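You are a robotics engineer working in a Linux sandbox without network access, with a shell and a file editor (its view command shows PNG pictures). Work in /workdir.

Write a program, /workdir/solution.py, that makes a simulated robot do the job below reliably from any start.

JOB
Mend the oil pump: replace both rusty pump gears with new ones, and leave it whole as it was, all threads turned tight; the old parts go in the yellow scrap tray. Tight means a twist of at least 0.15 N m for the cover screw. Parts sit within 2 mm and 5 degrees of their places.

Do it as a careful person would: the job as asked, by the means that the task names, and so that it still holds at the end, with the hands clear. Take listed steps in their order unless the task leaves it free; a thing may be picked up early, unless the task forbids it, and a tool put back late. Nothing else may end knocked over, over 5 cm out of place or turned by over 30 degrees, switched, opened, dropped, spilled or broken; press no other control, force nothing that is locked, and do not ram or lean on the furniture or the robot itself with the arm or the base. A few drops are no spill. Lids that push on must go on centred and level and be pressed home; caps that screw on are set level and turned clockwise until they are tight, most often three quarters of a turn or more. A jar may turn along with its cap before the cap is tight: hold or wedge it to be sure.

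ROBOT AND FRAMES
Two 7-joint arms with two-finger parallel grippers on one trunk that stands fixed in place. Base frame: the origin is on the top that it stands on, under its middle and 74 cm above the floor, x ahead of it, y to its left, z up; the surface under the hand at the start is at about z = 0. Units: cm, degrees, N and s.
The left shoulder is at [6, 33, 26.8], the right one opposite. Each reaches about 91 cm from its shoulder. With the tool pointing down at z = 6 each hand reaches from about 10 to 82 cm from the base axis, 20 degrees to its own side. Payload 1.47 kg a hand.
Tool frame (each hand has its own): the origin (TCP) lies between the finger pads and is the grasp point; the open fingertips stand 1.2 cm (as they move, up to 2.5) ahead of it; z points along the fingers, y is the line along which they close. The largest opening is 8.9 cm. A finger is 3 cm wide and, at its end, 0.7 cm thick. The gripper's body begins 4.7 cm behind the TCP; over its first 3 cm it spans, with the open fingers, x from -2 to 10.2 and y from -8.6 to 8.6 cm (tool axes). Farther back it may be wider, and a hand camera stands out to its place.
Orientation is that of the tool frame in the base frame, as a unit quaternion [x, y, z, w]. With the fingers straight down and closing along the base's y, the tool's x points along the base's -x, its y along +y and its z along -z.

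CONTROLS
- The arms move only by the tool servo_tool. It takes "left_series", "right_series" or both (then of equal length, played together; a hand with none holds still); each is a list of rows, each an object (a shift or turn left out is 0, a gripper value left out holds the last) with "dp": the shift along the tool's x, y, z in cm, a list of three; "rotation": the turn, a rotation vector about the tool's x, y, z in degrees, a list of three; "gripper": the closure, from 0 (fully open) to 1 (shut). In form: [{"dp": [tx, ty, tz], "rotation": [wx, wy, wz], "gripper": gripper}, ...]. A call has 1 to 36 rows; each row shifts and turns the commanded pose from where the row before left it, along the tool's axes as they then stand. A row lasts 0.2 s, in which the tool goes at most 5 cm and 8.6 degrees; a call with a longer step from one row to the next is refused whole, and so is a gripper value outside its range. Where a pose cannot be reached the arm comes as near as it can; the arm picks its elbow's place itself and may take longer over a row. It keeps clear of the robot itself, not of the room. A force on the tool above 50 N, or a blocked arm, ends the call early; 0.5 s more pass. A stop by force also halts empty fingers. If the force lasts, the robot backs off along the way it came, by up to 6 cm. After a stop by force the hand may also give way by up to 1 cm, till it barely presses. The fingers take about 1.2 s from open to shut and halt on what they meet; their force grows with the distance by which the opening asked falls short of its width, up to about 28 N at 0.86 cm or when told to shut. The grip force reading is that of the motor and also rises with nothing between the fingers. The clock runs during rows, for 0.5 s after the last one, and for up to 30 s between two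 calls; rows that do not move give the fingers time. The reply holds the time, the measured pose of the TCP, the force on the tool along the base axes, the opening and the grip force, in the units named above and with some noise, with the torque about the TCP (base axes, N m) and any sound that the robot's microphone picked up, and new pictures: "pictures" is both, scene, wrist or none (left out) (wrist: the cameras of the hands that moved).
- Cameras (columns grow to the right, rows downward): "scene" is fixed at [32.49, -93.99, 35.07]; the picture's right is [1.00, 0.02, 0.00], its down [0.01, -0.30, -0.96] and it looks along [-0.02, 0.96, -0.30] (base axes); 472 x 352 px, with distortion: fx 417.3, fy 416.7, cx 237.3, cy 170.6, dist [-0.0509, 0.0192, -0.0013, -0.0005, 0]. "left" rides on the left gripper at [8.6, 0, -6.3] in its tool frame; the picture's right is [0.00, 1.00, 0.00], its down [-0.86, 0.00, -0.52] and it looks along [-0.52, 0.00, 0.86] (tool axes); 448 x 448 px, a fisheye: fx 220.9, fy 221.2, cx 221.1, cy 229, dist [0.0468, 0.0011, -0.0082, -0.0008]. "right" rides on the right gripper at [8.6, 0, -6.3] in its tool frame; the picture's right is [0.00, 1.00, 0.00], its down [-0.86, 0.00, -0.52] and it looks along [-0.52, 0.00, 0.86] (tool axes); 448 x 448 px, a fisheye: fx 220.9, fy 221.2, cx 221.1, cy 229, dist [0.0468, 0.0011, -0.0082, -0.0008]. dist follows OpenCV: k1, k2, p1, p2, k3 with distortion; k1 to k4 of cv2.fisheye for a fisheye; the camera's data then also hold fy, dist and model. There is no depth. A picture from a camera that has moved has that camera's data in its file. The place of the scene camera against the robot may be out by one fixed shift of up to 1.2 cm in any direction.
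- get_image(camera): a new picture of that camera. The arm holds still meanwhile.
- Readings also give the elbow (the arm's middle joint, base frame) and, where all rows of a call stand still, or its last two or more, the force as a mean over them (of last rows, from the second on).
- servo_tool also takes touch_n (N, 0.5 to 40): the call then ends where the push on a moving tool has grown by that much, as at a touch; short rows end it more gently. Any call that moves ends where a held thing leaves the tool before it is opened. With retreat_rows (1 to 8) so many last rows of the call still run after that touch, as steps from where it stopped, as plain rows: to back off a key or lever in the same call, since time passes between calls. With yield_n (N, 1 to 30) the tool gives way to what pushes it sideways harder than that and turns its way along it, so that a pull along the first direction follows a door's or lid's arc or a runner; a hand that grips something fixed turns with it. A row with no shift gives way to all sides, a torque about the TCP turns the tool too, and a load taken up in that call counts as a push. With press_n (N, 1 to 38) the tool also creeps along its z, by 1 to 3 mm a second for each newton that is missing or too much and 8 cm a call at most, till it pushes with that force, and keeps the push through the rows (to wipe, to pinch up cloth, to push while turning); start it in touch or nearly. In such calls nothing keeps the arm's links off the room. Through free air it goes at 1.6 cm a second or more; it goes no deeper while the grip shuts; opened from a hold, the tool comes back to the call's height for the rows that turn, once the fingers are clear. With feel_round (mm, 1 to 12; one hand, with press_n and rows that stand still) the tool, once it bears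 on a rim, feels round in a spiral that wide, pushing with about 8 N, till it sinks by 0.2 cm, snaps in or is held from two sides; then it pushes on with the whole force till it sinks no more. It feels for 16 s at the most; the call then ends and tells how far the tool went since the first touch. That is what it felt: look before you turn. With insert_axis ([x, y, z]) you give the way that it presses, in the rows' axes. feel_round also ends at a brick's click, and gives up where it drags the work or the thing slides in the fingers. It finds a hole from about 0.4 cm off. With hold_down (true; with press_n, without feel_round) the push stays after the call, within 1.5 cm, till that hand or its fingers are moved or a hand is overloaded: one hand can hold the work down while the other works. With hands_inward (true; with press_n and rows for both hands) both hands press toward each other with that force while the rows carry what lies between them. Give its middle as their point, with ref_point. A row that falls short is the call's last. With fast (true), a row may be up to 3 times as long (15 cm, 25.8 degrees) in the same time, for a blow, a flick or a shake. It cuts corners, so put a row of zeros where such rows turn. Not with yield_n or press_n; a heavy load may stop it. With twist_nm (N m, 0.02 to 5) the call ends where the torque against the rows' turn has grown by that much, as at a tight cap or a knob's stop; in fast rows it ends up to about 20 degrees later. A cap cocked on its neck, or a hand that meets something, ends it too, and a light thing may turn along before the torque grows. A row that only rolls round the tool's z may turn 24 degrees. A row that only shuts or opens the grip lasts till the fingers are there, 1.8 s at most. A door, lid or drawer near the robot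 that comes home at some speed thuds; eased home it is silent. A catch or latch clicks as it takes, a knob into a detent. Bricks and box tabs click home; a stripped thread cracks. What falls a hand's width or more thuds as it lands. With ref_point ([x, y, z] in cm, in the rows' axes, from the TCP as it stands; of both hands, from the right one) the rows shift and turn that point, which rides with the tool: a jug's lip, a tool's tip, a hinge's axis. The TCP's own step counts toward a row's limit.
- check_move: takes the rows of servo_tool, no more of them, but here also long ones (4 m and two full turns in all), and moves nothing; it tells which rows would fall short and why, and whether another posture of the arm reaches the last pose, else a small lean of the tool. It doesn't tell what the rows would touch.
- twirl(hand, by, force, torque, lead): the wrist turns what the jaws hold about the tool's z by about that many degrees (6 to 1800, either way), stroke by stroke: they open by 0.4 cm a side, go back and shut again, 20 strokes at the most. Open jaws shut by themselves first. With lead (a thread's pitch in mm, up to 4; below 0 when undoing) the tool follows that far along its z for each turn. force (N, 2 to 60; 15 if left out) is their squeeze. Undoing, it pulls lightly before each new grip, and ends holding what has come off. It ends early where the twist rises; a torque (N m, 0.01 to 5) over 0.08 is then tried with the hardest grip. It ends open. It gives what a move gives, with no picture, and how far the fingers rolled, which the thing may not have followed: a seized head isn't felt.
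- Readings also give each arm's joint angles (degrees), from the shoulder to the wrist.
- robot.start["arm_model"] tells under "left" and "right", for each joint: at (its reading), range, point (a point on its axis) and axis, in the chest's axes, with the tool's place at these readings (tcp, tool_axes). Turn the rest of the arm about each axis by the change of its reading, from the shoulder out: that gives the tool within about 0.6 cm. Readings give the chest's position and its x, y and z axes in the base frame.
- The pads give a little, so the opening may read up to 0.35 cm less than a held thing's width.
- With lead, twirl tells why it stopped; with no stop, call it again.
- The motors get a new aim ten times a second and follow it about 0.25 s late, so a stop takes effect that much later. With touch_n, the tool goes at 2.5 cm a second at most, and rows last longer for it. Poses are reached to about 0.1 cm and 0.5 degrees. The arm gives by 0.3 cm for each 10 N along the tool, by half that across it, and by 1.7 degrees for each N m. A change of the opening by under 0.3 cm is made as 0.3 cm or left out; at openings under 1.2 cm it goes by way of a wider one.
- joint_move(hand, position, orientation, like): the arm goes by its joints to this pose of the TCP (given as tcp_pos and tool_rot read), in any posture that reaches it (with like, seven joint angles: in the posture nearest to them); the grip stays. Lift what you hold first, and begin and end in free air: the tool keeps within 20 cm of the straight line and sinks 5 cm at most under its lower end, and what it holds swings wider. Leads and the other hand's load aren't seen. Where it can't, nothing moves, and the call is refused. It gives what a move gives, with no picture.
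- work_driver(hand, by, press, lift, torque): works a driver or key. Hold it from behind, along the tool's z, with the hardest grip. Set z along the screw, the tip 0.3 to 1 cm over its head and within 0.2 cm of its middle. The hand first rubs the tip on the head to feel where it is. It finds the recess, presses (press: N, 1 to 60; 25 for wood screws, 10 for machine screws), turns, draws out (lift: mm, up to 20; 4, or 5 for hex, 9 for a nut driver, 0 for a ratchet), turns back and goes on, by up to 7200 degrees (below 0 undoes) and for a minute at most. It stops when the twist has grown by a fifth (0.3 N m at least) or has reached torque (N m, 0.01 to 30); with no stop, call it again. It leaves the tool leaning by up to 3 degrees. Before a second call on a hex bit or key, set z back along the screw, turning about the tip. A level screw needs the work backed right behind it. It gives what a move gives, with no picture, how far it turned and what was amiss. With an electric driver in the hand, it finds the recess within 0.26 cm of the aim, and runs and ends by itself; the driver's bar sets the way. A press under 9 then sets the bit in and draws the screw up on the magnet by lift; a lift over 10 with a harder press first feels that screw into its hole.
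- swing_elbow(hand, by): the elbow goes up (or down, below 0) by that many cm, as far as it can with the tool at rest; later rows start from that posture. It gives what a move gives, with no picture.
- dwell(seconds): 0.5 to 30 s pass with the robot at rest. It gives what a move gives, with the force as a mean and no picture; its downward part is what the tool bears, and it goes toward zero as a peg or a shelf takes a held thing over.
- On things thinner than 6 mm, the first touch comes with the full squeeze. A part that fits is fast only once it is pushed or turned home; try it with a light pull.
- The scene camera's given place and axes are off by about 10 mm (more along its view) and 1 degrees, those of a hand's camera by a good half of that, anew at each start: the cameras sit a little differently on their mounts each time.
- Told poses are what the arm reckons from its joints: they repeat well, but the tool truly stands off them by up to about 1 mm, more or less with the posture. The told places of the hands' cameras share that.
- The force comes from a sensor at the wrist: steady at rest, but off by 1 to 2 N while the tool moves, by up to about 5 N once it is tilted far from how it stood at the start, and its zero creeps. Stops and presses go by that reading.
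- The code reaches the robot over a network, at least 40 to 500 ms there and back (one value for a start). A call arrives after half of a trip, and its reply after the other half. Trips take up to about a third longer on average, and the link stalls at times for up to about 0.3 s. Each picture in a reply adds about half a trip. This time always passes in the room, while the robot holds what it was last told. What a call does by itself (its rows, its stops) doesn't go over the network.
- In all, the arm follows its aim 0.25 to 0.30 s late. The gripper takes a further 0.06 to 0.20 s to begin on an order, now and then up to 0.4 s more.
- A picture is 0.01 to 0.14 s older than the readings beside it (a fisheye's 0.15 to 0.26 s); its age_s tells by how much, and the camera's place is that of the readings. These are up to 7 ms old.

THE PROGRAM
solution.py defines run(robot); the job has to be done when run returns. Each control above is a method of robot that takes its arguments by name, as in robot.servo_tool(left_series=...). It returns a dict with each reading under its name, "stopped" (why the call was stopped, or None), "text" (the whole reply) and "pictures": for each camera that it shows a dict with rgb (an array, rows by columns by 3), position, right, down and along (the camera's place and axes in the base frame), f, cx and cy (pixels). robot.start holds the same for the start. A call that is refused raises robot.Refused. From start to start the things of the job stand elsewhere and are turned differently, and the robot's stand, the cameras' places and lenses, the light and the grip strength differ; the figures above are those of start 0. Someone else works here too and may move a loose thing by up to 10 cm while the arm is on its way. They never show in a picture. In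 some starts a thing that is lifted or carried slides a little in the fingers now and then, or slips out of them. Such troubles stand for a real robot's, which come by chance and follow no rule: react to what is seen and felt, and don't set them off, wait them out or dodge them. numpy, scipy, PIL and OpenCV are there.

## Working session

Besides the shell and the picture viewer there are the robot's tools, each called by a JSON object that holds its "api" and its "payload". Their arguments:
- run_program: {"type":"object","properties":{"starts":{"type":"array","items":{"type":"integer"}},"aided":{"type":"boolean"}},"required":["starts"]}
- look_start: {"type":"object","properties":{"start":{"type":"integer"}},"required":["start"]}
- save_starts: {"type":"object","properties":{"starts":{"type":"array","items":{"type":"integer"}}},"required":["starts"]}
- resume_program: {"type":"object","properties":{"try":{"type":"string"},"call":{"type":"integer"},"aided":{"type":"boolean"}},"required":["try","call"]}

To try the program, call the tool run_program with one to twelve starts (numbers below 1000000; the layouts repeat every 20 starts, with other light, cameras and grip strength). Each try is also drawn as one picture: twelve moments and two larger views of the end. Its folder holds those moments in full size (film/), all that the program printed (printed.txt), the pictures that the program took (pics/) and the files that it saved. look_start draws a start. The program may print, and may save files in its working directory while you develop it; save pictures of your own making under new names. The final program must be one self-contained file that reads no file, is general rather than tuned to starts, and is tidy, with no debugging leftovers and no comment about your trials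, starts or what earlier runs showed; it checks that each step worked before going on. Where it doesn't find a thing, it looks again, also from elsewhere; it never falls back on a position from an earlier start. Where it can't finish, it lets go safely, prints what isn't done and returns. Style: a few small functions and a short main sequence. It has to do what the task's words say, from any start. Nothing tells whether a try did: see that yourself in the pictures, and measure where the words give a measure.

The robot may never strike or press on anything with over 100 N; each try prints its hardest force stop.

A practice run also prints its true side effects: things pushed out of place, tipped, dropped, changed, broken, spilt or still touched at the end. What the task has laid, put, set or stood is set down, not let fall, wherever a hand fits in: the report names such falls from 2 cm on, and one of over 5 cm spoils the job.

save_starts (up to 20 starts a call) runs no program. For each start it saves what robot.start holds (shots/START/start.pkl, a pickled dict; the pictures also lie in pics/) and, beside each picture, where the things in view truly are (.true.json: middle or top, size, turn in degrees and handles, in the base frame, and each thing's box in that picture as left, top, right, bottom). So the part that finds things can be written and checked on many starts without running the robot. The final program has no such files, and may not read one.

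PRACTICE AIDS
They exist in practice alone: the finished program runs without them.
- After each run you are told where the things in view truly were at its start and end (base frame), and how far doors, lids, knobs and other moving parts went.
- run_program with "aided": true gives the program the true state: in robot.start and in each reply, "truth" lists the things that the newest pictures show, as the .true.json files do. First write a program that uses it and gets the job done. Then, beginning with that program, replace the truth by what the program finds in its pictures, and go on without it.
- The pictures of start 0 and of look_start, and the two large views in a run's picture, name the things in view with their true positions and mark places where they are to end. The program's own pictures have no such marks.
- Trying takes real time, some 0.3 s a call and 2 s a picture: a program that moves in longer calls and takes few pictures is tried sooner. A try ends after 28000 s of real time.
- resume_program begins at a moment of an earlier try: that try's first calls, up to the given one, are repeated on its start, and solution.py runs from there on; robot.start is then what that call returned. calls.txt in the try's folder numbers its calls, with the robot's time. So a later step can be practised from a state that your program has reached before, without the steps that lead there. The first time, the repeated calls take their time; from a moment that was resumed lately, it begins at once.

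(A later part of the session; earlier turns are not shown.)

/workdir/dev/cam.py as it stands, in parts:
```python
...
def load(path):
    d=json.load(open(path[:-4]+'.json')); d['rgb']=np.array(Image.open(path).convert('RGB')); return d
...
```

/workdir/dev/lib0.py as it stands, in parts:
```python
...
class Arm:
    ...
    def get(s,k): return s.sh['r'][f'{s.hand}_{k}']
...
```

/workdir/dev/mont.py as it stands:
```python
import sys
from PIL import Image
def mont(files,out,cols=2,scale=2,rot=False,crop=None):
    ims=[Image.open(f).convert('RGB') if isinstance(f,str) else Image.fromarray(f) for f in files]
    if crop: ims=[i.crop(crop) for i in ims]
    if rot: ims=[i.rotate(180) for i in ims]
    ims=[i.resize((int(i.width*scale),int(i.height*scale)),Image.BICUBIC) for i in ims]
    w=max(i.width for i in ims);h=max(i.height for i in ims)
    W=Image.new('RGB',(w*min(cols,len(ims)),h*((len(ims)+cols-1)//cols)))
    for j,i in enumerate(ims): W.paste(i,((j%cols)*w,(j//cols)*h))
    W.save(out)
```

View /workdir/start0/pics/000_scene.png

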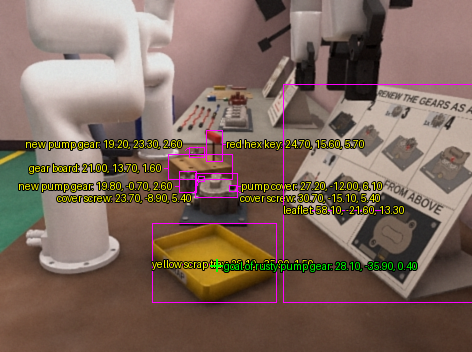

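```bash
cd /workdir; python3 - <<'E'
import pickle,sys
sys.path.insert(0,'dev')
from mont import mont
d=pickle.load(open('runs/015_start11/shots.pkl','rb'))
for i,s in enumerate(d['shots']): print(i,s['tag'],s['hand'],s['tcp'],s['width'],s['J'])
for t in d['truth']: print(t)
mont([s['pic']['rgb'] for s in d['shots'][:12]],'v/a.png',4,1)
mont([s['pic']['rgb'] for s in d['shots'][12:]],'v/b.png',4,1)
E
```

```text
0 survey left [31.97 -3.01 28.01] 8.88 [35.2, 4.2, 11.7, 102.8, 13.5, 86.9, -135.4]
1 survey right [ 31.96 -45.61  28.  ] 8.88 [-62.2, -26.4, 34.8, 127.6, 4.2, 92.0, 146.7]
2 park right [ 32.98 -47.    28.07] 8.88 [-54.1, -37.4, 20.7, 138.8, 12.6, 77.1, 119.7]
3 high left [ 29.12 -11.98  22.  ] 8.88 [45.4, 7.7, 18.2, 109.5, -2.4, 63.3, -95.4]
4 cal left [28.77 -9.62 13.07] 8.88 [44.4, 10.0, 18.0, 122.3, -3.8, 48.1, -95.2]
5 cal left [ 22.13 -11.96  12.96] 8.88 [49.1, 9.3, 21.6, 123.7, -4.5, 47.7, -86.2]
6 cal left [ 22.16 -11.95  13.05] 8.88 [55.0, 8.9, 15.7, 123.6, -3.4, 47.8, 2.8]
7 cal left [ 22.2  -11.96  13.01] 8.88 [60.5, 8.9, 9.9, 123.4, -2.1, 47.9, 91.8]
8 cal left [ 16.59 -14.03  13.02] 8.88 [64.7, 9.7, 13.0, 122.5, -3.0, 48.2, 99.7]
9 gear left [23.72 11.52 13.  ] 8.88 [56.4, -31.0, -6.5, 162.4, -4.2, 48.4, -16.3]
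10 gear left [26.2   5.03 13.06] 8.88 [58.6, -15.7, -4.6, 150.5, -1.6, 45.2, -14.5]
11 gear left [26.2   4.89 13.04] 8.88 [45.0, -15.6, 9.4, 150.4, 3.8, 45.0, 71.4]
12 gear left [26.2   4.91 13.01] 8.88 [72.8, -16.2, -18.8, 150.4, -7.3, 45.2, -119.9]
13 gear left [26.2   4.91 12.99] 8.88 [61.7, -15.4, -7.5, 150.3, -2.8, 45.1, -33.5]
14 gear left [26.24  4.92 12.99] 8.88 [48.2, -15.3, 6.1, 150.3, 2.5, 45.0, 52.2]
15 gear left [26.24  4.93 13.02] 8.88 [37.1, -16.1, 17.2, 150.4, 6.8, 45.1, 138.9]
16 gear left [40.15 -9.94 12.99] 8.88 [62.9, 21.5, -12.7, 106.2, 5.6, 53.2, -112.6]
17 gear left [ 33.56 -12.21  13.  ] 8.88 [67.9, 17.8, -9.9, 111.3, 3.6, 51.2, -103.8]
18 gear left [ 33.49 -12.31  13.05] 8.88 [79.1, 18.9, -22.1, 111.0, 9.1, 51.8, -17.5]
19 screw left [ 25.66 -15.1    8.32] 1.28 [98.2, 23.9, -32.4, 115.5, 17.8, 45.4, 75.4]
20 park left [33.11 38.   27.97] 8.83 [63.3, -69.2, -43.4, 139.1, -40.4, 99.7, -124.0]
21 high right [ 29.25 -12.09  22.01] 8.88 [-30.2, -61.7, 54.1, 142.5, 45.4, 86.6, 159.5]
22 cal right [28.8  -9.62 12.97] 8.88 [-30.5, -61.4, 70.1, 148.6, 58.3, 75.4, 160.2]
23 cal right [ 22.25 -12.05  13.01] 8.88 [-12.8, -70.3, 61.9, 159.4, 57.2, 80.7, 165.7]
24 cal right [ 22.26 -11.99  13.01] 8.88 [-1.6, -54.2, 54.4, 160.8, 45.7, 66.9, 85.4]
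25 cal right [ 22.21 -11.98  13.01] 8.88 [15.1, -42.0, 39.4, 162.8, 30.5, 56.4, 8.2]
26 cal right [ 16.64 -14.    13.  ] 8.88 [26.0, -58.5, 38.4, 170.2, 35.0, 66.4, 12.8]
{'name': 'new pump gear', 'centre': [26.2, 4.9, 2.2], 'size': [4.3, 4.1, 5.2], 'yaw': -29.0, 'tilt': 46, 'foot_top_z': [-1.7, 6.2]}
{'name': 'new pump gear', 'centre': [33.5, -12.3, 2.6], 'size': [4.3, 4.1, 5.2], 'yaw': 78.0, 'tilt': 0, 'foot_top_z': [0.0, 5.2]}
{'name': 'pump cover', 'centre': [22.2, -12.0, 6.1], 'size': [10.0, 9.1, 2.5], 'yaw': -90.0, 'tilt': 0, 'foot_top_z': [4.8, 7.3]}
{'name': 'cover screw', 'centre': [18.7, -8.9, 5.4], 'size': [1.3, 1.3, 2.2], 'yaw': -90.0, 'tilt': 0, 'foot_top_z': [4.3, 6.5]}
{'name': 'cover screw', 'centre': [25.7, -15.1, 5.4], 'size': [1.3, 1.3, 2.2], 'yaw': -108.0, 'tilt': 0, 'foot_top_z': [4.3, 6.5]}
{'name': 'leaflet', 'centre': [52.8, -24.5, 13.3], 'size': [42.0, 19.3, 26.5], 'yaw': -92.0, 'tilt': 0, 'foot_top_z': [0.0, 26.5]}
{'name': 'yellow scrap tray', 'centre': [31.6, -40.9, 1.5], 'size': [17.0, 13.0, 3.0], 'yaw': -70.0, 'tilt': 0, 'foot_top_z': [0.0, 3.0]}
{'name': 'red hex key', 'centre': [25.4, 14.2, 5.7], 'size': [7.6, 1.8, 10.6], 'yaw': -78.0, 'tilt': 0, 'foot_top_z': [0.4, 11.0]}
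{'name': 'gear board', 'centre': [21.3, 13.3, 1.6], 'size': [14.0, 13.0, 3.2], 'yaw': -78.0, 'tilt': 0, 'foot_top_z': [0.0, 3.2]}
```

View /workdir/v/a.png

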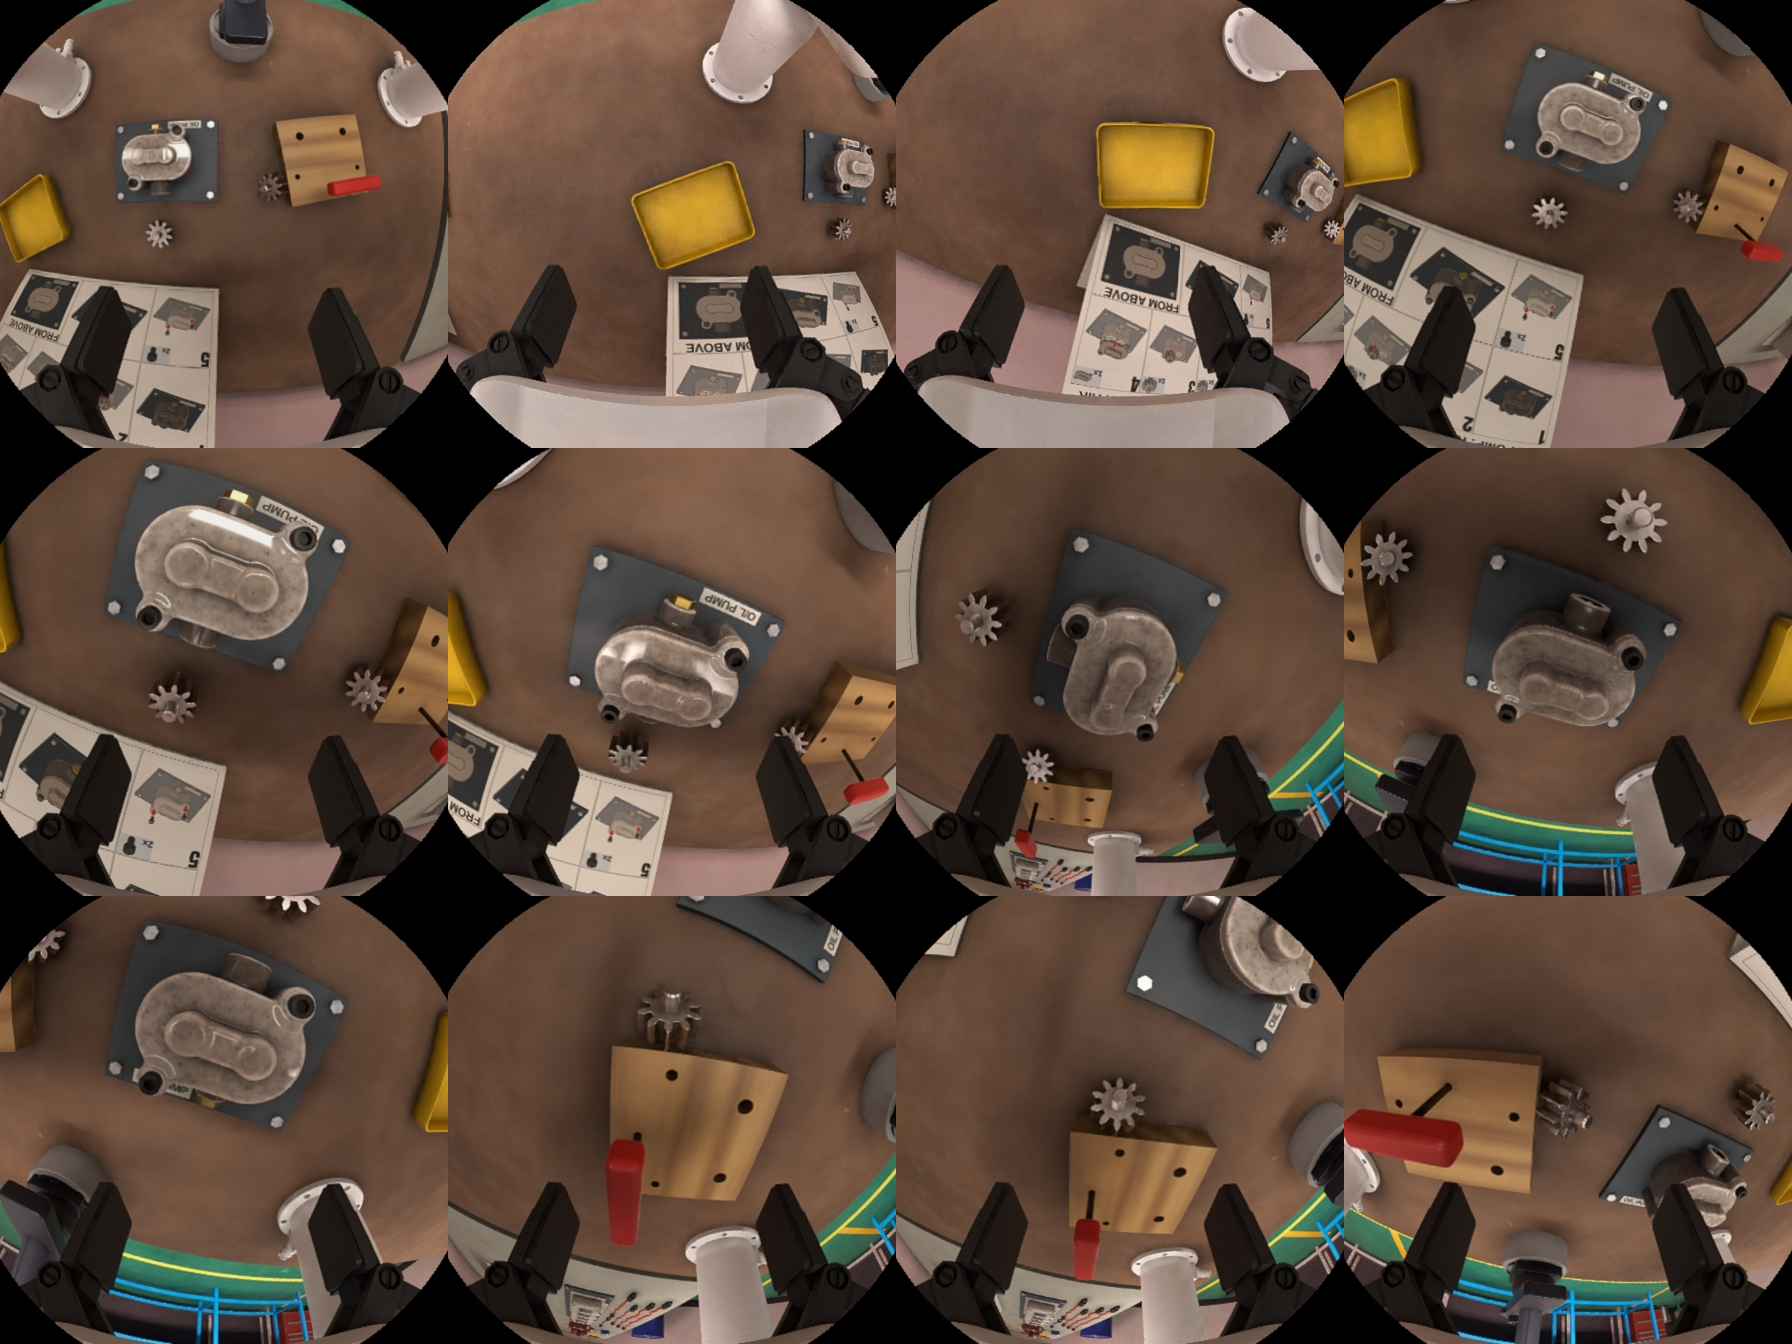

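View /workdir/v/b.png

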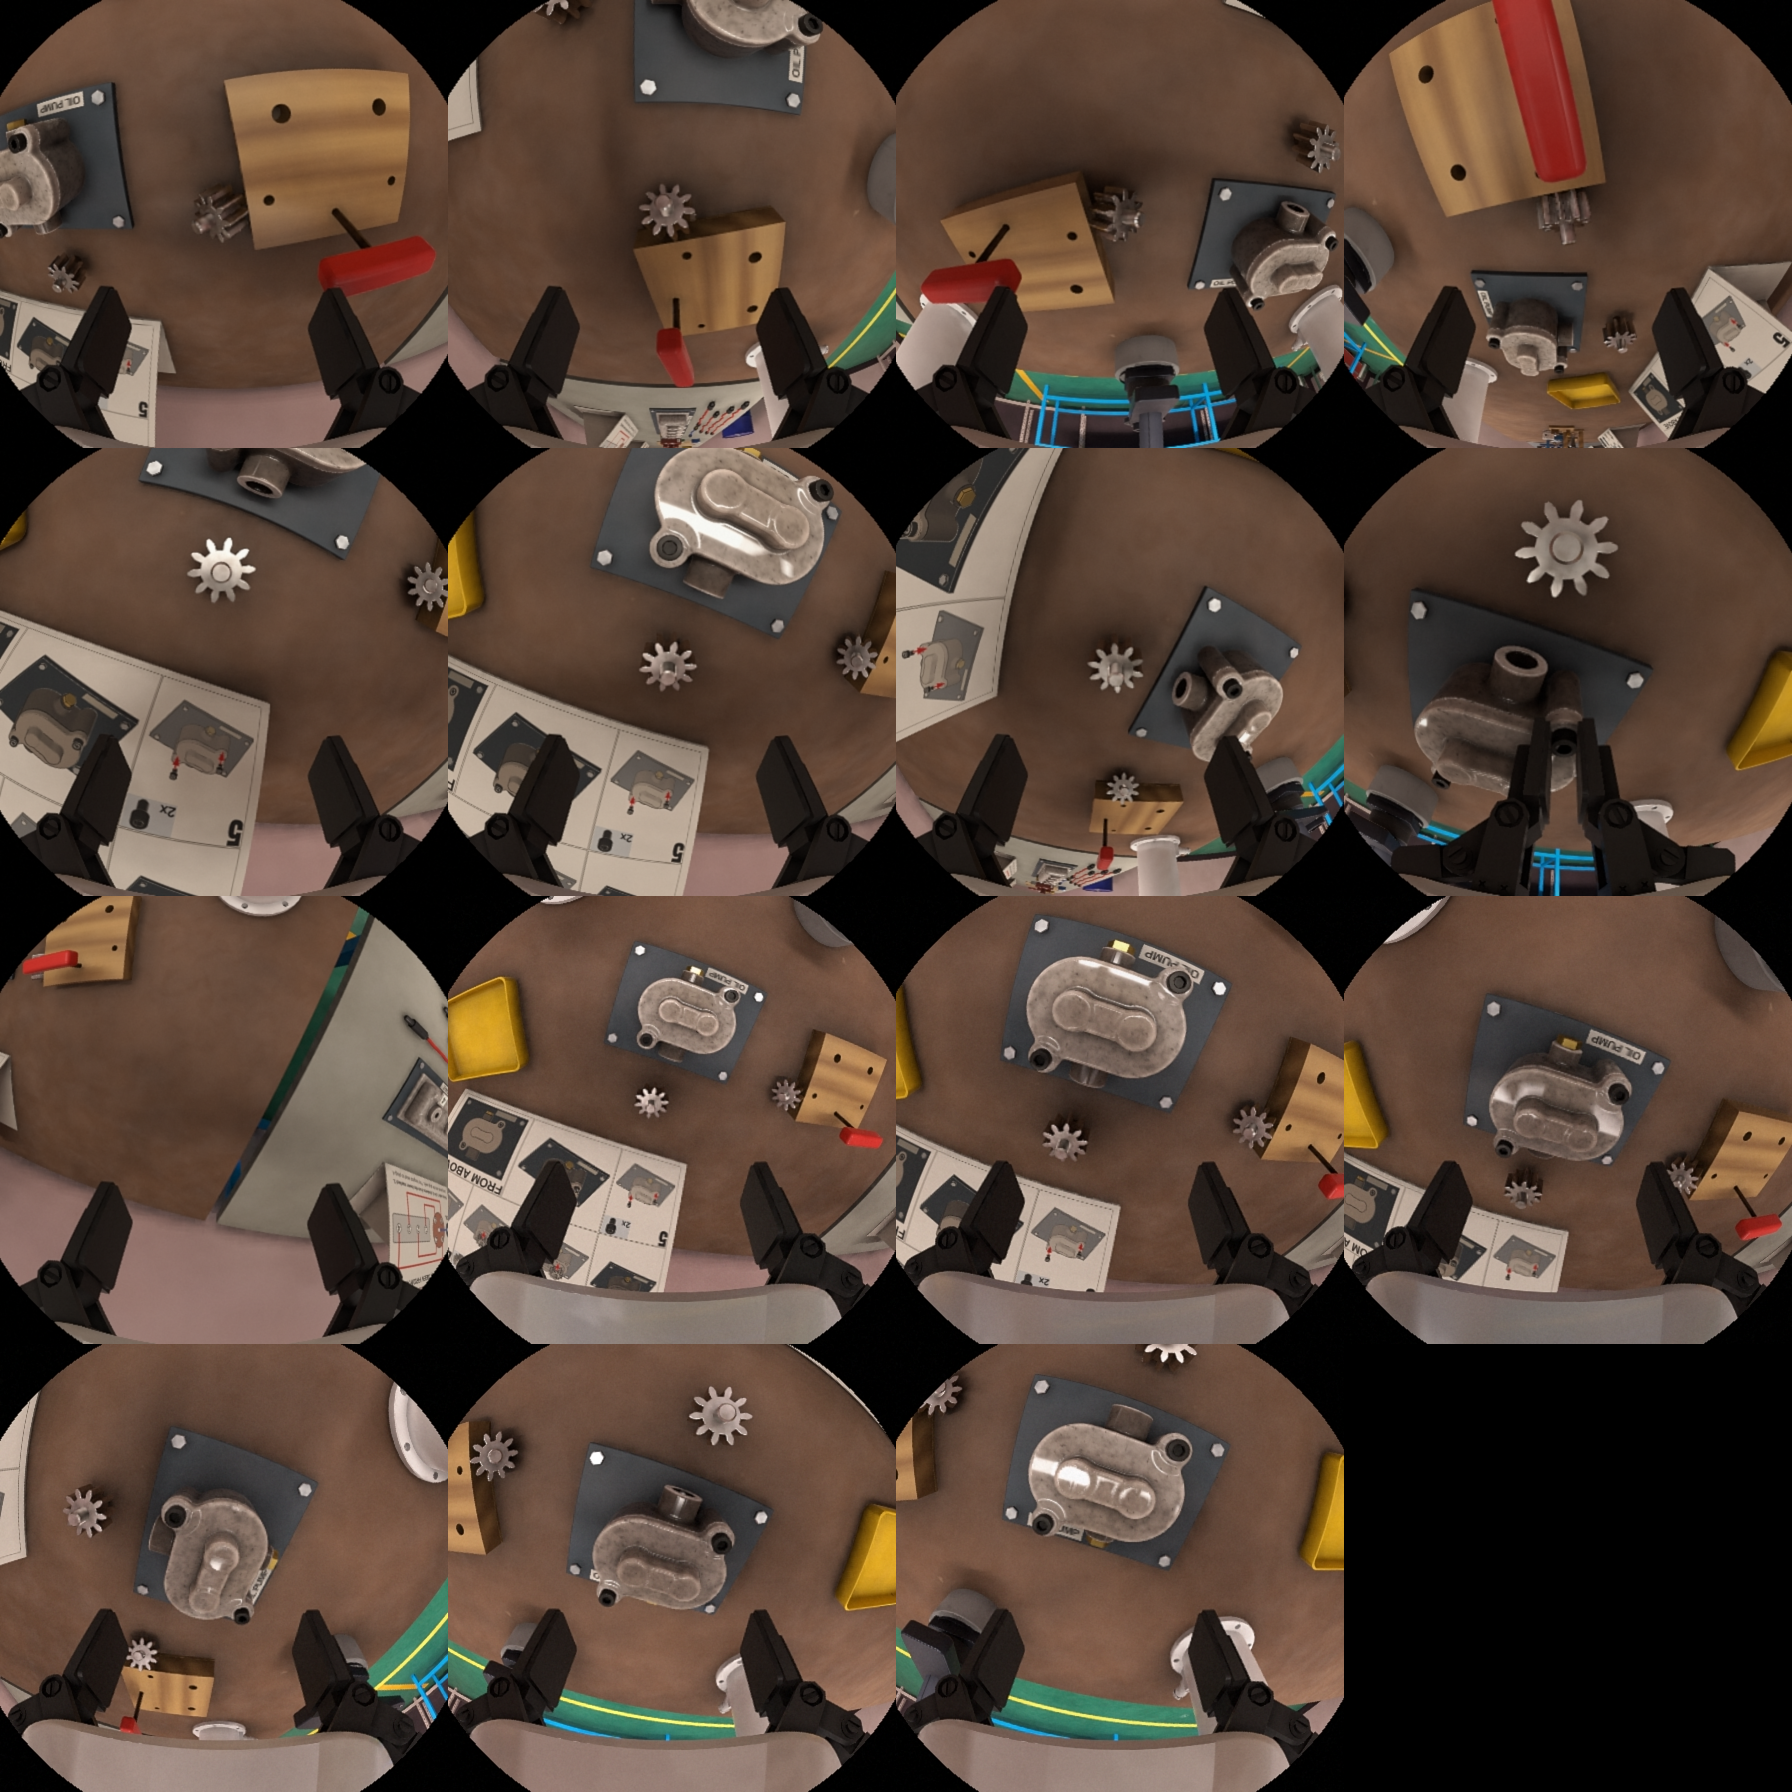

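```bash
cd /workdir; ls shots/0 shots/0/pics; python3 - <<'E'
import pickle,json,glob,numpy as np,cv2
allT={}
for k in range(20):
    T={}
    for f in glob.glob(f'shots/{k}/pics/*.true.json')+glob.glob(f'shots/{k}/*.true.json'):
        d=json.load(open(f))
        d=d if isinstance(d,list) else d.get('things',d)
        for t in d:
            if 'centre' in t: T[(t['name'],round(t['centre'][0]),round(t['centre'][1]))]=t
    allT[k]=list(T.values())
    s=pickle.load(open(f'shots/{k}/start.pkl','rb'))
    print(k,'L',s['left_tcp_pos'],'R',s['right_tcp_pos'],'chest',s['chest position'], s['arm_model']['left']['point'][0])
    print('   ',' | '.join(f"{t['name'].split()[-1] if 'gear' not in t['name'] else t['name'][:5]} {t['centre']} {t['yaw']:.0f}"+(f" T{t['tilt']}" if t['tilt'] else '') for t in sorted(T.values(),key=lambda t:t['name']) if 'screw' not in t['name']))
pickle.dump(allT,open('dev/allT.pkl','wb'))
E
```

```text
shots/0:
pics
start.pkl

shots/0/pics:
000_left.json
000_left.png
000_left.true.json
000_right.json
000_right.png
000_right.true.json
000_scene.json
000_scene.png
000_scene.true.json
0 L [46.28, 0.8, 25.7] R [44.68, -46.93, 29.79] chest [0.01, 0.01, 26.79] [6.0, 33.0, 0.0]
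    gear  [21.0, 13.7, 1.6] -63 | leaflet [58.1, -21.6, 13.3] -71 | new p [19.2, 23.3, 2.6] 179 | new p [19.8, -0.7, 2.6] 132 | cover [27.2, -12.0, 6.1] -90 | key [24.7, 15.6, 5.7] -63 | tray [28.1, -35.9, 1.5] -52
1 L [43.19, 41.83, 32.86] R [46.22, -2.64, 27.68] chest [-0.01, -0.0, 26.8] [6.0, 33.0, 0.0]
    gear  [38.9, 31.3, 1.6] -93 | leaflet [59.3, 16.2, 13.3] -87 | new p [10.4, 17.2, 2.6] 26 | new p [35.3, 12.9, 2.6] -86 | cover [22.2, 13.0, 6.1] -90 | key [43.1, 31.1, 5.7] -93 | tray [24.5, -14.5, 1.5] -98
2 L [39.71, 50.3, 31.58] R [38.77, 5.53, 33.35] chest [-0.0, 0.02, 26.8] [6.0, 33.0, 0.0]
    gear  [21.5, 46.0, 1.6] -62 | leaflet [50.0, 35.6, 13.3] -93 | new p [18.6, 29.2, 2.6] -150 | new p [27.5, 18.7, 2.6] -151 | cover [27.2, 28.0, 6.1] -90 | key [25.2, 48.0, 5.7] -62 | tray [20.9, -5.4, 1.5] -118
3 L [43.22, 36.52, 29.49] R [51.08, -1.97, 33.47] chest [0.0, -0.01, 26.79] [6.0, 33.0, 0.0]
    gear  [31.7, 35.6, 1.6] -128 | leaflet [54.1, 5.2, 13.3] -94 | new p [32.1, 8.2, 2.6] -170 | new p [12.8, 7.8, 2.6] -130 | cover [22.2, 13.0, 6.1] -90 | key [35.0, 33.1, 5.7] -128
4 L [46.2, 2.78, 27.24] R [48.89, -43.84, 29.59] chest [-0.01, 0.01, 26.78] [6.0, 33.0, 0.0]
    gear  [20.6, 12.3, 1.6] -111 | leaflet [62.1, -22.5, 13.3] -89 | new p [38.8, -7.2, 2.6] 97 | new p [32.1, -1.4, 2.6] 52 | cover [27.2, -12.0, 6.1] -90 | key [24.6, 10.8, 5.7] -111 | tray [40.8, -42.1, 1.5] -109
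5 L [50.08, 2.28, 34.06] R [43.55, -38.39, 28.15] chest [0.01, 0.01, 26.8] [6.0, 33.0, 0.0]
    gear  [39.2, 6.3, 1.6] -106 | leaflet [61.3, -8.6, 13.3] -89 | new p [15.0, -0.3, 2.6] 42 | new p [30.2, 19.6, 2.6] 158 | cover [27.2, -12.0, 6.1] -90 | key [43.2, 5.1, 5.7] -106 | tray [37.2, -35.8, 1.5] -67
6 L [38.52, -7.04, 35.69] R [33.8, -38.78, 35.81] chest [-0.02, -0.0, 26.8] [6.0, 33.0, 0.0]
    gear  [27.3, 9.6, 1.6] -89 | leaflet [56.8, -10.8, 13.3] -90 | new p [6.7, 9.5, 2.6] 24 | new p [29.4, -0.6, 2.6] 6 | cover [17.2, -12.0, 6.1] -90 | key [31.5, 9.6, 5.7] -89 | tray [30.0, -43.9, 1.5] -88
7 L [38.43, -7.54, 33.9] R [36.49, -37.61, 35.61] chest [-0.01, 0.01, 26.8] [6.0, 33.0, 0.0]
    gear  [19.6, 1.7, 1.6] -61 | leaflet [57.3, -28.2, 13.3] -98 | new p [27.1, -12.6, 2.6] 50 | new p [31.8, -27.9, 2.6] 125 | cover [22.2, -22.0, 6.1] -90 | key [23.3, 3.8, 5.7] -61 | tray [31.8, -43.7, 1.5] -109
8 L [45.59, -7.93, 27.14] R [41.61, -48.72, 25.61] chest [0.01, 0.0, 26.79] [6.0, 33.0, 0.0]
    gear  [30.6, -4.1, 1.6] -84 | leaflet [61.0, -22.5, 13.3] -84 | new p [37.1, -20.2, 2.6] -155 | new p [15.7, -5.6, 2.6] 161 | cover [27.2, -22.0, 6.1] -90 | key [34.8, -3.6, 5.7] -84 | tray [19.4, -52.9, 1.5] -84
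9 L [40.29, 41.8, 30.7] R [52.77, -2.26, 30.89] chest [-0.0, -0.0, 26.81] [6.0, 33.0, 0.0]
    gear  [35.1, 27.5, 1.6] -101 | leaflet [64.5, 2.6, 13.3] -92 | new p [35.6, 17.4, 2.1] -53 T90 | new p [26.5, 42.8, 2.6] 31 | cover [27.2, 8.0, 6.1] -90 | key [39.2, 26.7, 5.7] -101
10 L [46.2, -2.79, 33.12] R [38.14, -46.36, 35.73] chest [0.01, -0.0, 26.79] [6.0, 33.0, 0.0]
    gear  [37.5, -0.7, 1.6] -90 | leaflet [57.3, -11.2, 13.3] -95 | new p [19.5, -5.2, 2.6] -85 | new p [28.2, 9.7, 2.6] 64 | cover [27.2, -22.0, 6.1] -90 | key [41.7, -0.7, 5.7] -90 | tray [28.4, -45.0, 1.5] -54
11 L [46.16, -2.98, 35.33] R [41.88, -45.61, 33.77] chest [-0.0, -0.0, 26.81] [6.0, 33.0, 0.0]
    gear  [21.3, 13.3, 1.6] -78 | leaflet [52.8, -24.5, 13.3] -92 | new p [26.2, 4.9, 2.2] -29 T46 | new p [33.5, -12.3, 2.6] 78 | cover [22.2, -12.0, 6.1] -90 | key [25.4, 14.2, 5.7] -78 | tray [31.6, -40.9, 1.5] -70
12 L [46.21, -1.47, 33.1] R [33.39, -41.59, 36.29] chest [-0.01, -0.0, 26.79] [6.0, 33.0, 0.0]
    gear  [39.5, 11.2, 1.6] -76 | leaflet [60.7, -9.8, 13.3] -90 | new p [19.5, 3.5, 2.6] -90 | new p [37.2, -16.0, 2.6] -163 | cover [27.2, -12.0, 6.1] -90 | key [43.6, 12.3, 5.7] -76 | tray [23.5, -45.4, 1.5] -88
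13 L [37.77, 26.74, 35.99] R [44.21, -13.89, 27.77] chest [0.01, -0.03, 26.8] [6.0, 33.0, 0.0]
    gear  [31.5, 27.1, 1.6] -106 | leaflet [54.2, 16.1, 13.3] -88 | new p [14.8, 9.6, 2.6] -54 | new p [29.2, -1.3, 2.6] -64 | cover [27.2, 8.0, 6.1] -90 | key [35.5, 26.0, 5.7] -106 | tray [20.2, -16.7, 1.5] -69
14 L [38.89, -4.63, 31.77] R [35.94, -53.02, 36.34] chest [0.01, 0.01, 26.79] [6.0, 33.0, 0.0]
    gear  [22.2, -3.9, 1.6] -77 | leaflet [59.5, -32.5, 13.3] -85 | new p [22.3, 6.0, 2.6] 175 | new p [38.6, -24.2, 2.6] -146 | cover [27.2, -22.0, 6.1] -90 | key [26.3, -3.0, 5.7] -77 | tray [19.5, -52.1, 1.5] -86
15 L [39.04, -3.9, 31.38] R [33.73, -45.08, 35.18] chest [-0.0, 0.01, 26.81] [6.0, 33.0, 0.0]
    gear  [37.1, -6.7, 1.6] -82 | leaflet [57.5, -14.3, 13.3] -93 | new p [10.8, -10.0, 2.6] -142 | new p [21.2, 18.0, 2.6] 161 | cover [22.2, -17.0, 6.1] -90 | key [41.2, -6.2, 5.7] -82 | tray [27.9, -40.4, 1.5] -101
16 L [46.21, -2.4, 32.63] R [38.78, -51.03, 34.84] chest [0.0, 0.01, 26.82] [6.0, 33.0, 0.0]
    gear  [39.7, 0.8, 1.6] -117 | leaflet [64.6, -14.5, 13.3] -91 | new p [18.6, 0.8, 2.6] 12 | new p [35.3, -7.3, 2.2] 154 T46 | cover [27.2, -17.0, 6.1] -90 | key [43.4, -1.1, 5.7] -117 | tray [27.6, -36.0, 1.5] -87
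17 L [39.78, 42.01, 33.0] R [38.85, -5.04, 36.31] chest [0.0, -0.01, 26.8] [6.0, 33.0, 0.0]
    gear  [38.2, 26.6, 1.6] -85 | leaflet [62.0, -0.7, 13.3] -90 | new p [17.4, 18.6, 2.6] 122 | new p [20.0, 32.4, 2.6] -124 | cover [27.2, 8.0, 6.1] -90 | key [42.4, 27.0, 5.7] -85 | tray [29.9, -22.0, 1.5] -69
18 L [46.04, 4.49, 23.42] R [48.33, -39.07, 27.12] chest [-0.01, -0.02, 26.79] [6.0, 33.0, 0.0]
    gear  [25.5, 12.2, 1.6] -102 | leaflet [54.2, -5.5, 13.3] -94 | new p [25.2, 21.6, 2.2] 148 T46 | new p [23.3, -2.7, 2.6] -110 | cover [27.2, -12.0, 6.1] -90 | key [29.6, 11.3, 5.7] -102 | tray [28.4, -40.0, 1.5] -126
19 L [46.32, 0.48, 32.62] R [38.62, -39.02, 28.32] chest [-0.0, 0.0, 26.81] [6.0, 33.0, 0.0]
    gear  [24.7, 18.9, 1.6] -88 | leaflet [47.8, 1.2, 13.3] -95 | new p [15.1, 3.4, 2.6] -162 | new p [31.3, 1.1, 2.6] 33 | cover [22.2, -7.0, 6.1] -90 | key [28.9, 19.0, 5.7] -88 | tray [25.3, -35.1, 1.5] -110
```

```bash
cd /workdir; cat > dev/plan_plot.py <<'E'
import pickle,numpy as np,cv2
allT=pickle.load(open('dev/allT.pkl','rb'))
S=3.4
def px(x,y): return (int((65-y)*S),int((68-x)*S))
def rect(im,c,sz,yaw,col,th=1):
    a=np.radians(yaw);u=np.array([np.cos(a),np.sin(a)]);v=np.array([-u[1],u[0]])
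    P=[np.array(c[:2])+u*sz[0]/2*i+v*sz[1]/2*j for i,j in((1,1),(1,-1),(-1,-1),(-1,1))]
    cv2.polylines(im,[np.array([px(*p) for p in P])],True,col,th)
ims=[]
for k in range(20):
    im=np.full((int(76*S),int(130*S),3),255,np.uint8)
    for c,r in(((0,0),6),((6,33),6.5),((6,-33),6.5)): cv2.circle(im,px(*c),int(r*S),(120,120,120),1)
    for t in allT[k]:
        n=t['name']
        if n=='pump cover': rect(im,t['centre'],(17,13),-90,(90,60,30),2); rect(im,t['centre'],(10,6.4),-90,(90,60,30))
        elif 'pump gear' in n: cv2.circle(im,px(*t['centre'][:2]),int(2.2*S),(255,0,255) if t['tilt'] else (0,0,0),-1)
        elif 'screw' in n: pass
        else: rect(im,t['centre'],t['size'],t['yaw'],{'leaflet':(0,150,0),'yellow scrap tray':(0,200,220),'red hex key':(0,0,255),'gear board':(30,100,160)}[n],2)
    cv2.putText(im,str(k),(5,20),0,.7,(0,0,0),2); cv2.rectangle(im,(0,0),(im.shape[1]-1,im.shape[0]-1),(0,0,0),1)
    ims.append(im)
cv2.imwrite('v/layouts.png',np.vstack([np.hstack(ims[i*4:i*4+4]) for i in range(5)]))
E
python3 dev/plan_plot.py
```

```text
(no output)
```

View /workdir/v/layouts.png

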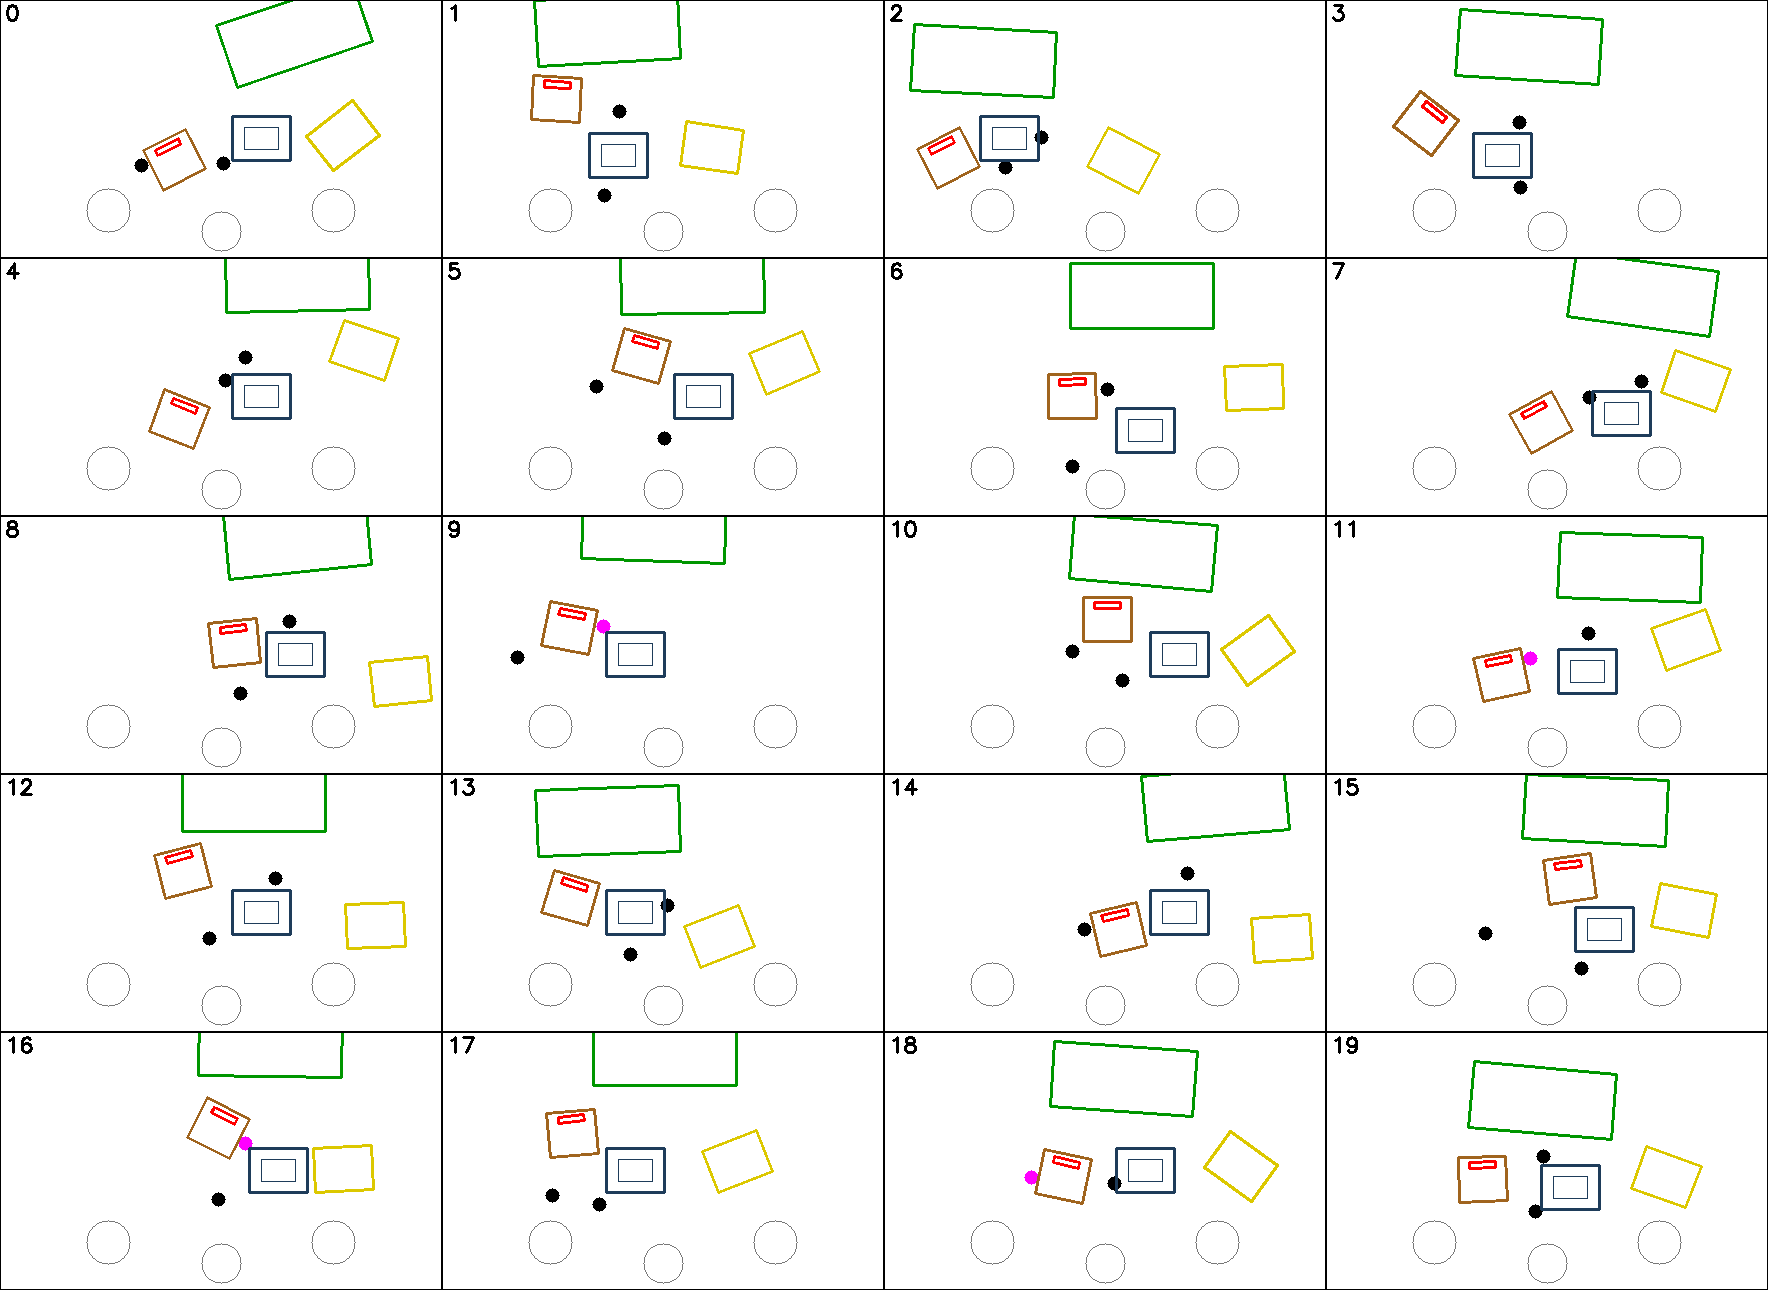

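```bash
cd /workdir
cat > dev/motion0.py <<'E'
import numpy as np, cv2, pickle
from scipy.spatial.transform import Rotation as Rot
def wrap(a, p=360.): return (a + p / 2) % p - p / 2
def unit(a): return np.array([np.cos(np.radians(a)), np.sin(np.radians(a))])
def bearing(v): return np.degrees(np.arctan2(v[1], v[0]))
def axes(heading, tilt=0.):
    return Rot.from_euler('ZXY', [heading, 180, tilt], degrees=True).as_matrix()
class Hand:
    def __init__(s, robot, side, state):
        s.robot, s.side, s.state = robot, side, state
        s.base = np.array(robot.start['arm_model'][side]['point'][0][:2]); s.sync()
    def read(s, k): return np.array(s.state[f'{s.side}_{k}'], float)
    def sync(s): s.p, s.R = s.read('tcp_pos'), Rot.from_quat(s.read('tool_rot')).as_matrix()
    def polar(s, p, R):
        d = p[:2] - s.base; az = bearing(d)
        heading = bearing(R[:2, 1]) + 90
        tilt = np.degrees(np.arctan2(R[2, 0], -R[2, 2]))
        return np.array([np.hypot(*d), az, p[2], wrap(heading - az), tilt])
    def cart(s, q): return np.array([*(s.base + q[0] * unit(q[1])), q[2]]), axes(q[1] + q[3], q[4])
    def path(s, goals, step=4.6, turn=8.):
        out = []; a = s.polar(s.p, s.R)
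        for p, R in goals:
            b = s.polar(np.array(p, float), R); d = b - a
            n = int(max(np.linalg.norm([d[0], np.radians(d[1]) * max(a[0], b[0]), d[2]]) / step, np.hypot(d[1] + d[3], d[4]) / turn)) + 1
            out += [s.cart(a + d * (i + 1) / n) for i in range(n)]; a = b
        return out
    def rows(s, poses):
        p, R = s.p, s.R; out = []
        for q, S in poses:
            out.append({'dp': (R.T @ (q - p)).tolist(), 'rotation': Rot.from_matrix(R.T @ S).as_rotvec(degrees=True).tolist()}); p, R = q, S
        return out
    def check(s, goals):
        return s.robot.check_move(**{s.side + '_series': s.rows(s.path(goals, 14, 30))})['text']
    def go(s, *goals, **kw):
        P = s.path(goals)
        for i in range(0, len(P), 36):
            r = s.robot.servo_tool(**{s.side + '_series': s.rows(P[i:i + 36])}, **kw); s.state.update(r)
            s.p, s.R = P[i:i + 36][-1]
            if r['stopped'] or np.linalg.norm(s.read('tcp_pos') - s.p) > .5: print('SHORT', r['text'][-300:]); s.sync(); return False
        return True
E
cat > dev/r1.py <<'E'
def run(robot):
    import os,time
    print(os.getcwd(), os.path.exists('/workdir/dev/allT.pkl'))
    st=dict(robot.start); H={k:Hand(robot,k,st) for k in('left','right')}
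    me=int(np.argmin([np.linalg.norm(np.array(k)-st['left_tcp_pos']) for k in KEYS]))
    for k,sg in(('left',1),('right',-1)):
        h=H[k]; q=h.polar(h.p,h.R); print(k,q.round(1),h.read('joint angles'))
    def park(k):
        h=H[k]; sg=1 if k=='left' else -1
        q=h.polar(h.p,h.R); q[2]=36
        h.go(h.cart(q),h.cart([33,80*sg,38,0,0])); print('park',k,h.read('joint angles'),h.read('elbow'),st['time'])
    park('left');park('right')
    out=[]
    for k,sg in(('left',1),('right',-1)):
        h=H[k]; h.go(h.cart([36,-25*sg,32,0,0])); print('home',k,h.read('joint angles'),h.read('elbow'),st['time'])
        t0=time.time()
        for (lay,name,x,y,z) in TARG[me::len(KEYS)]:
            d=np.array([x,y])-h.base; r=np.hypot(*d); az=bearing(d)
            if r>76: continue
            res=[]
            for phi in range(-160,161,40):
                t=h.check([h.cart([r,az,max(z+6,14),phi,0]),h.cart([r,az,z,phi,0])])
                res.append('.' if t.startswith('every') else ('B' if 'body' in t else 'O' if 'other arm' in t else 'J' if 'joint' in t else 'X').lower() if 'another posture' in t else ('B' if 'body' in t else 'O' if 'other arm' in t else 'J' if 'joint' in t else 'X'))
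                out.append((k,lay,name,x,y,z,phi,t))
            print('RES',k,lay,name,x,y,z,'r%.0f az%.0f'%(r,az),''.join(res))
        print('real',time.time()-t0)
        park(k)
    pickle.dump(out,open('reach.pkl','wb'))
E
python3 - <<'E'
import pickle
allT=pickle.load(open('/workdir/dev/allT.pkl','rb'))
T=[];seen=set()
for k in range(20):
    for t in allT[k]:
        n=t['name'];x,y,_=t['centre']
        if n=='new pump gear': T.append((k,'gear',x,y,6.2))
        if n=='red hex key': T.append((k,'key',x,y,11.6))
        if n=='yellow scrap tray': T.append((k,'tray',x,y,6.7))
        if n=='pump cover' and (x,y) not in seen:
            seen.add((x,y)); T+= [(k,'pump',x,y,7.2),(k,'scrA',round(x-3.5,1),y+3.1,8.3),(k,'scrB',round(x+3.5,1),y-3.1,8.3),(k,'keyA',round(x-3.5,1),y+3.1,17.5)]
K=[pickle.load(open(f'/workdir/shots/{k}/start.pkl','rb'))['left_tcp_pos'] for k in range(8)]
open('/workdir/solution.py','w').write(open('/workdir/dev/motion0.py').read()+f'TARG={T}\nKEYS={K}\n'+open('/workdir/dev/r1.py').read())
print(len(T))
E
```

```text
122
```

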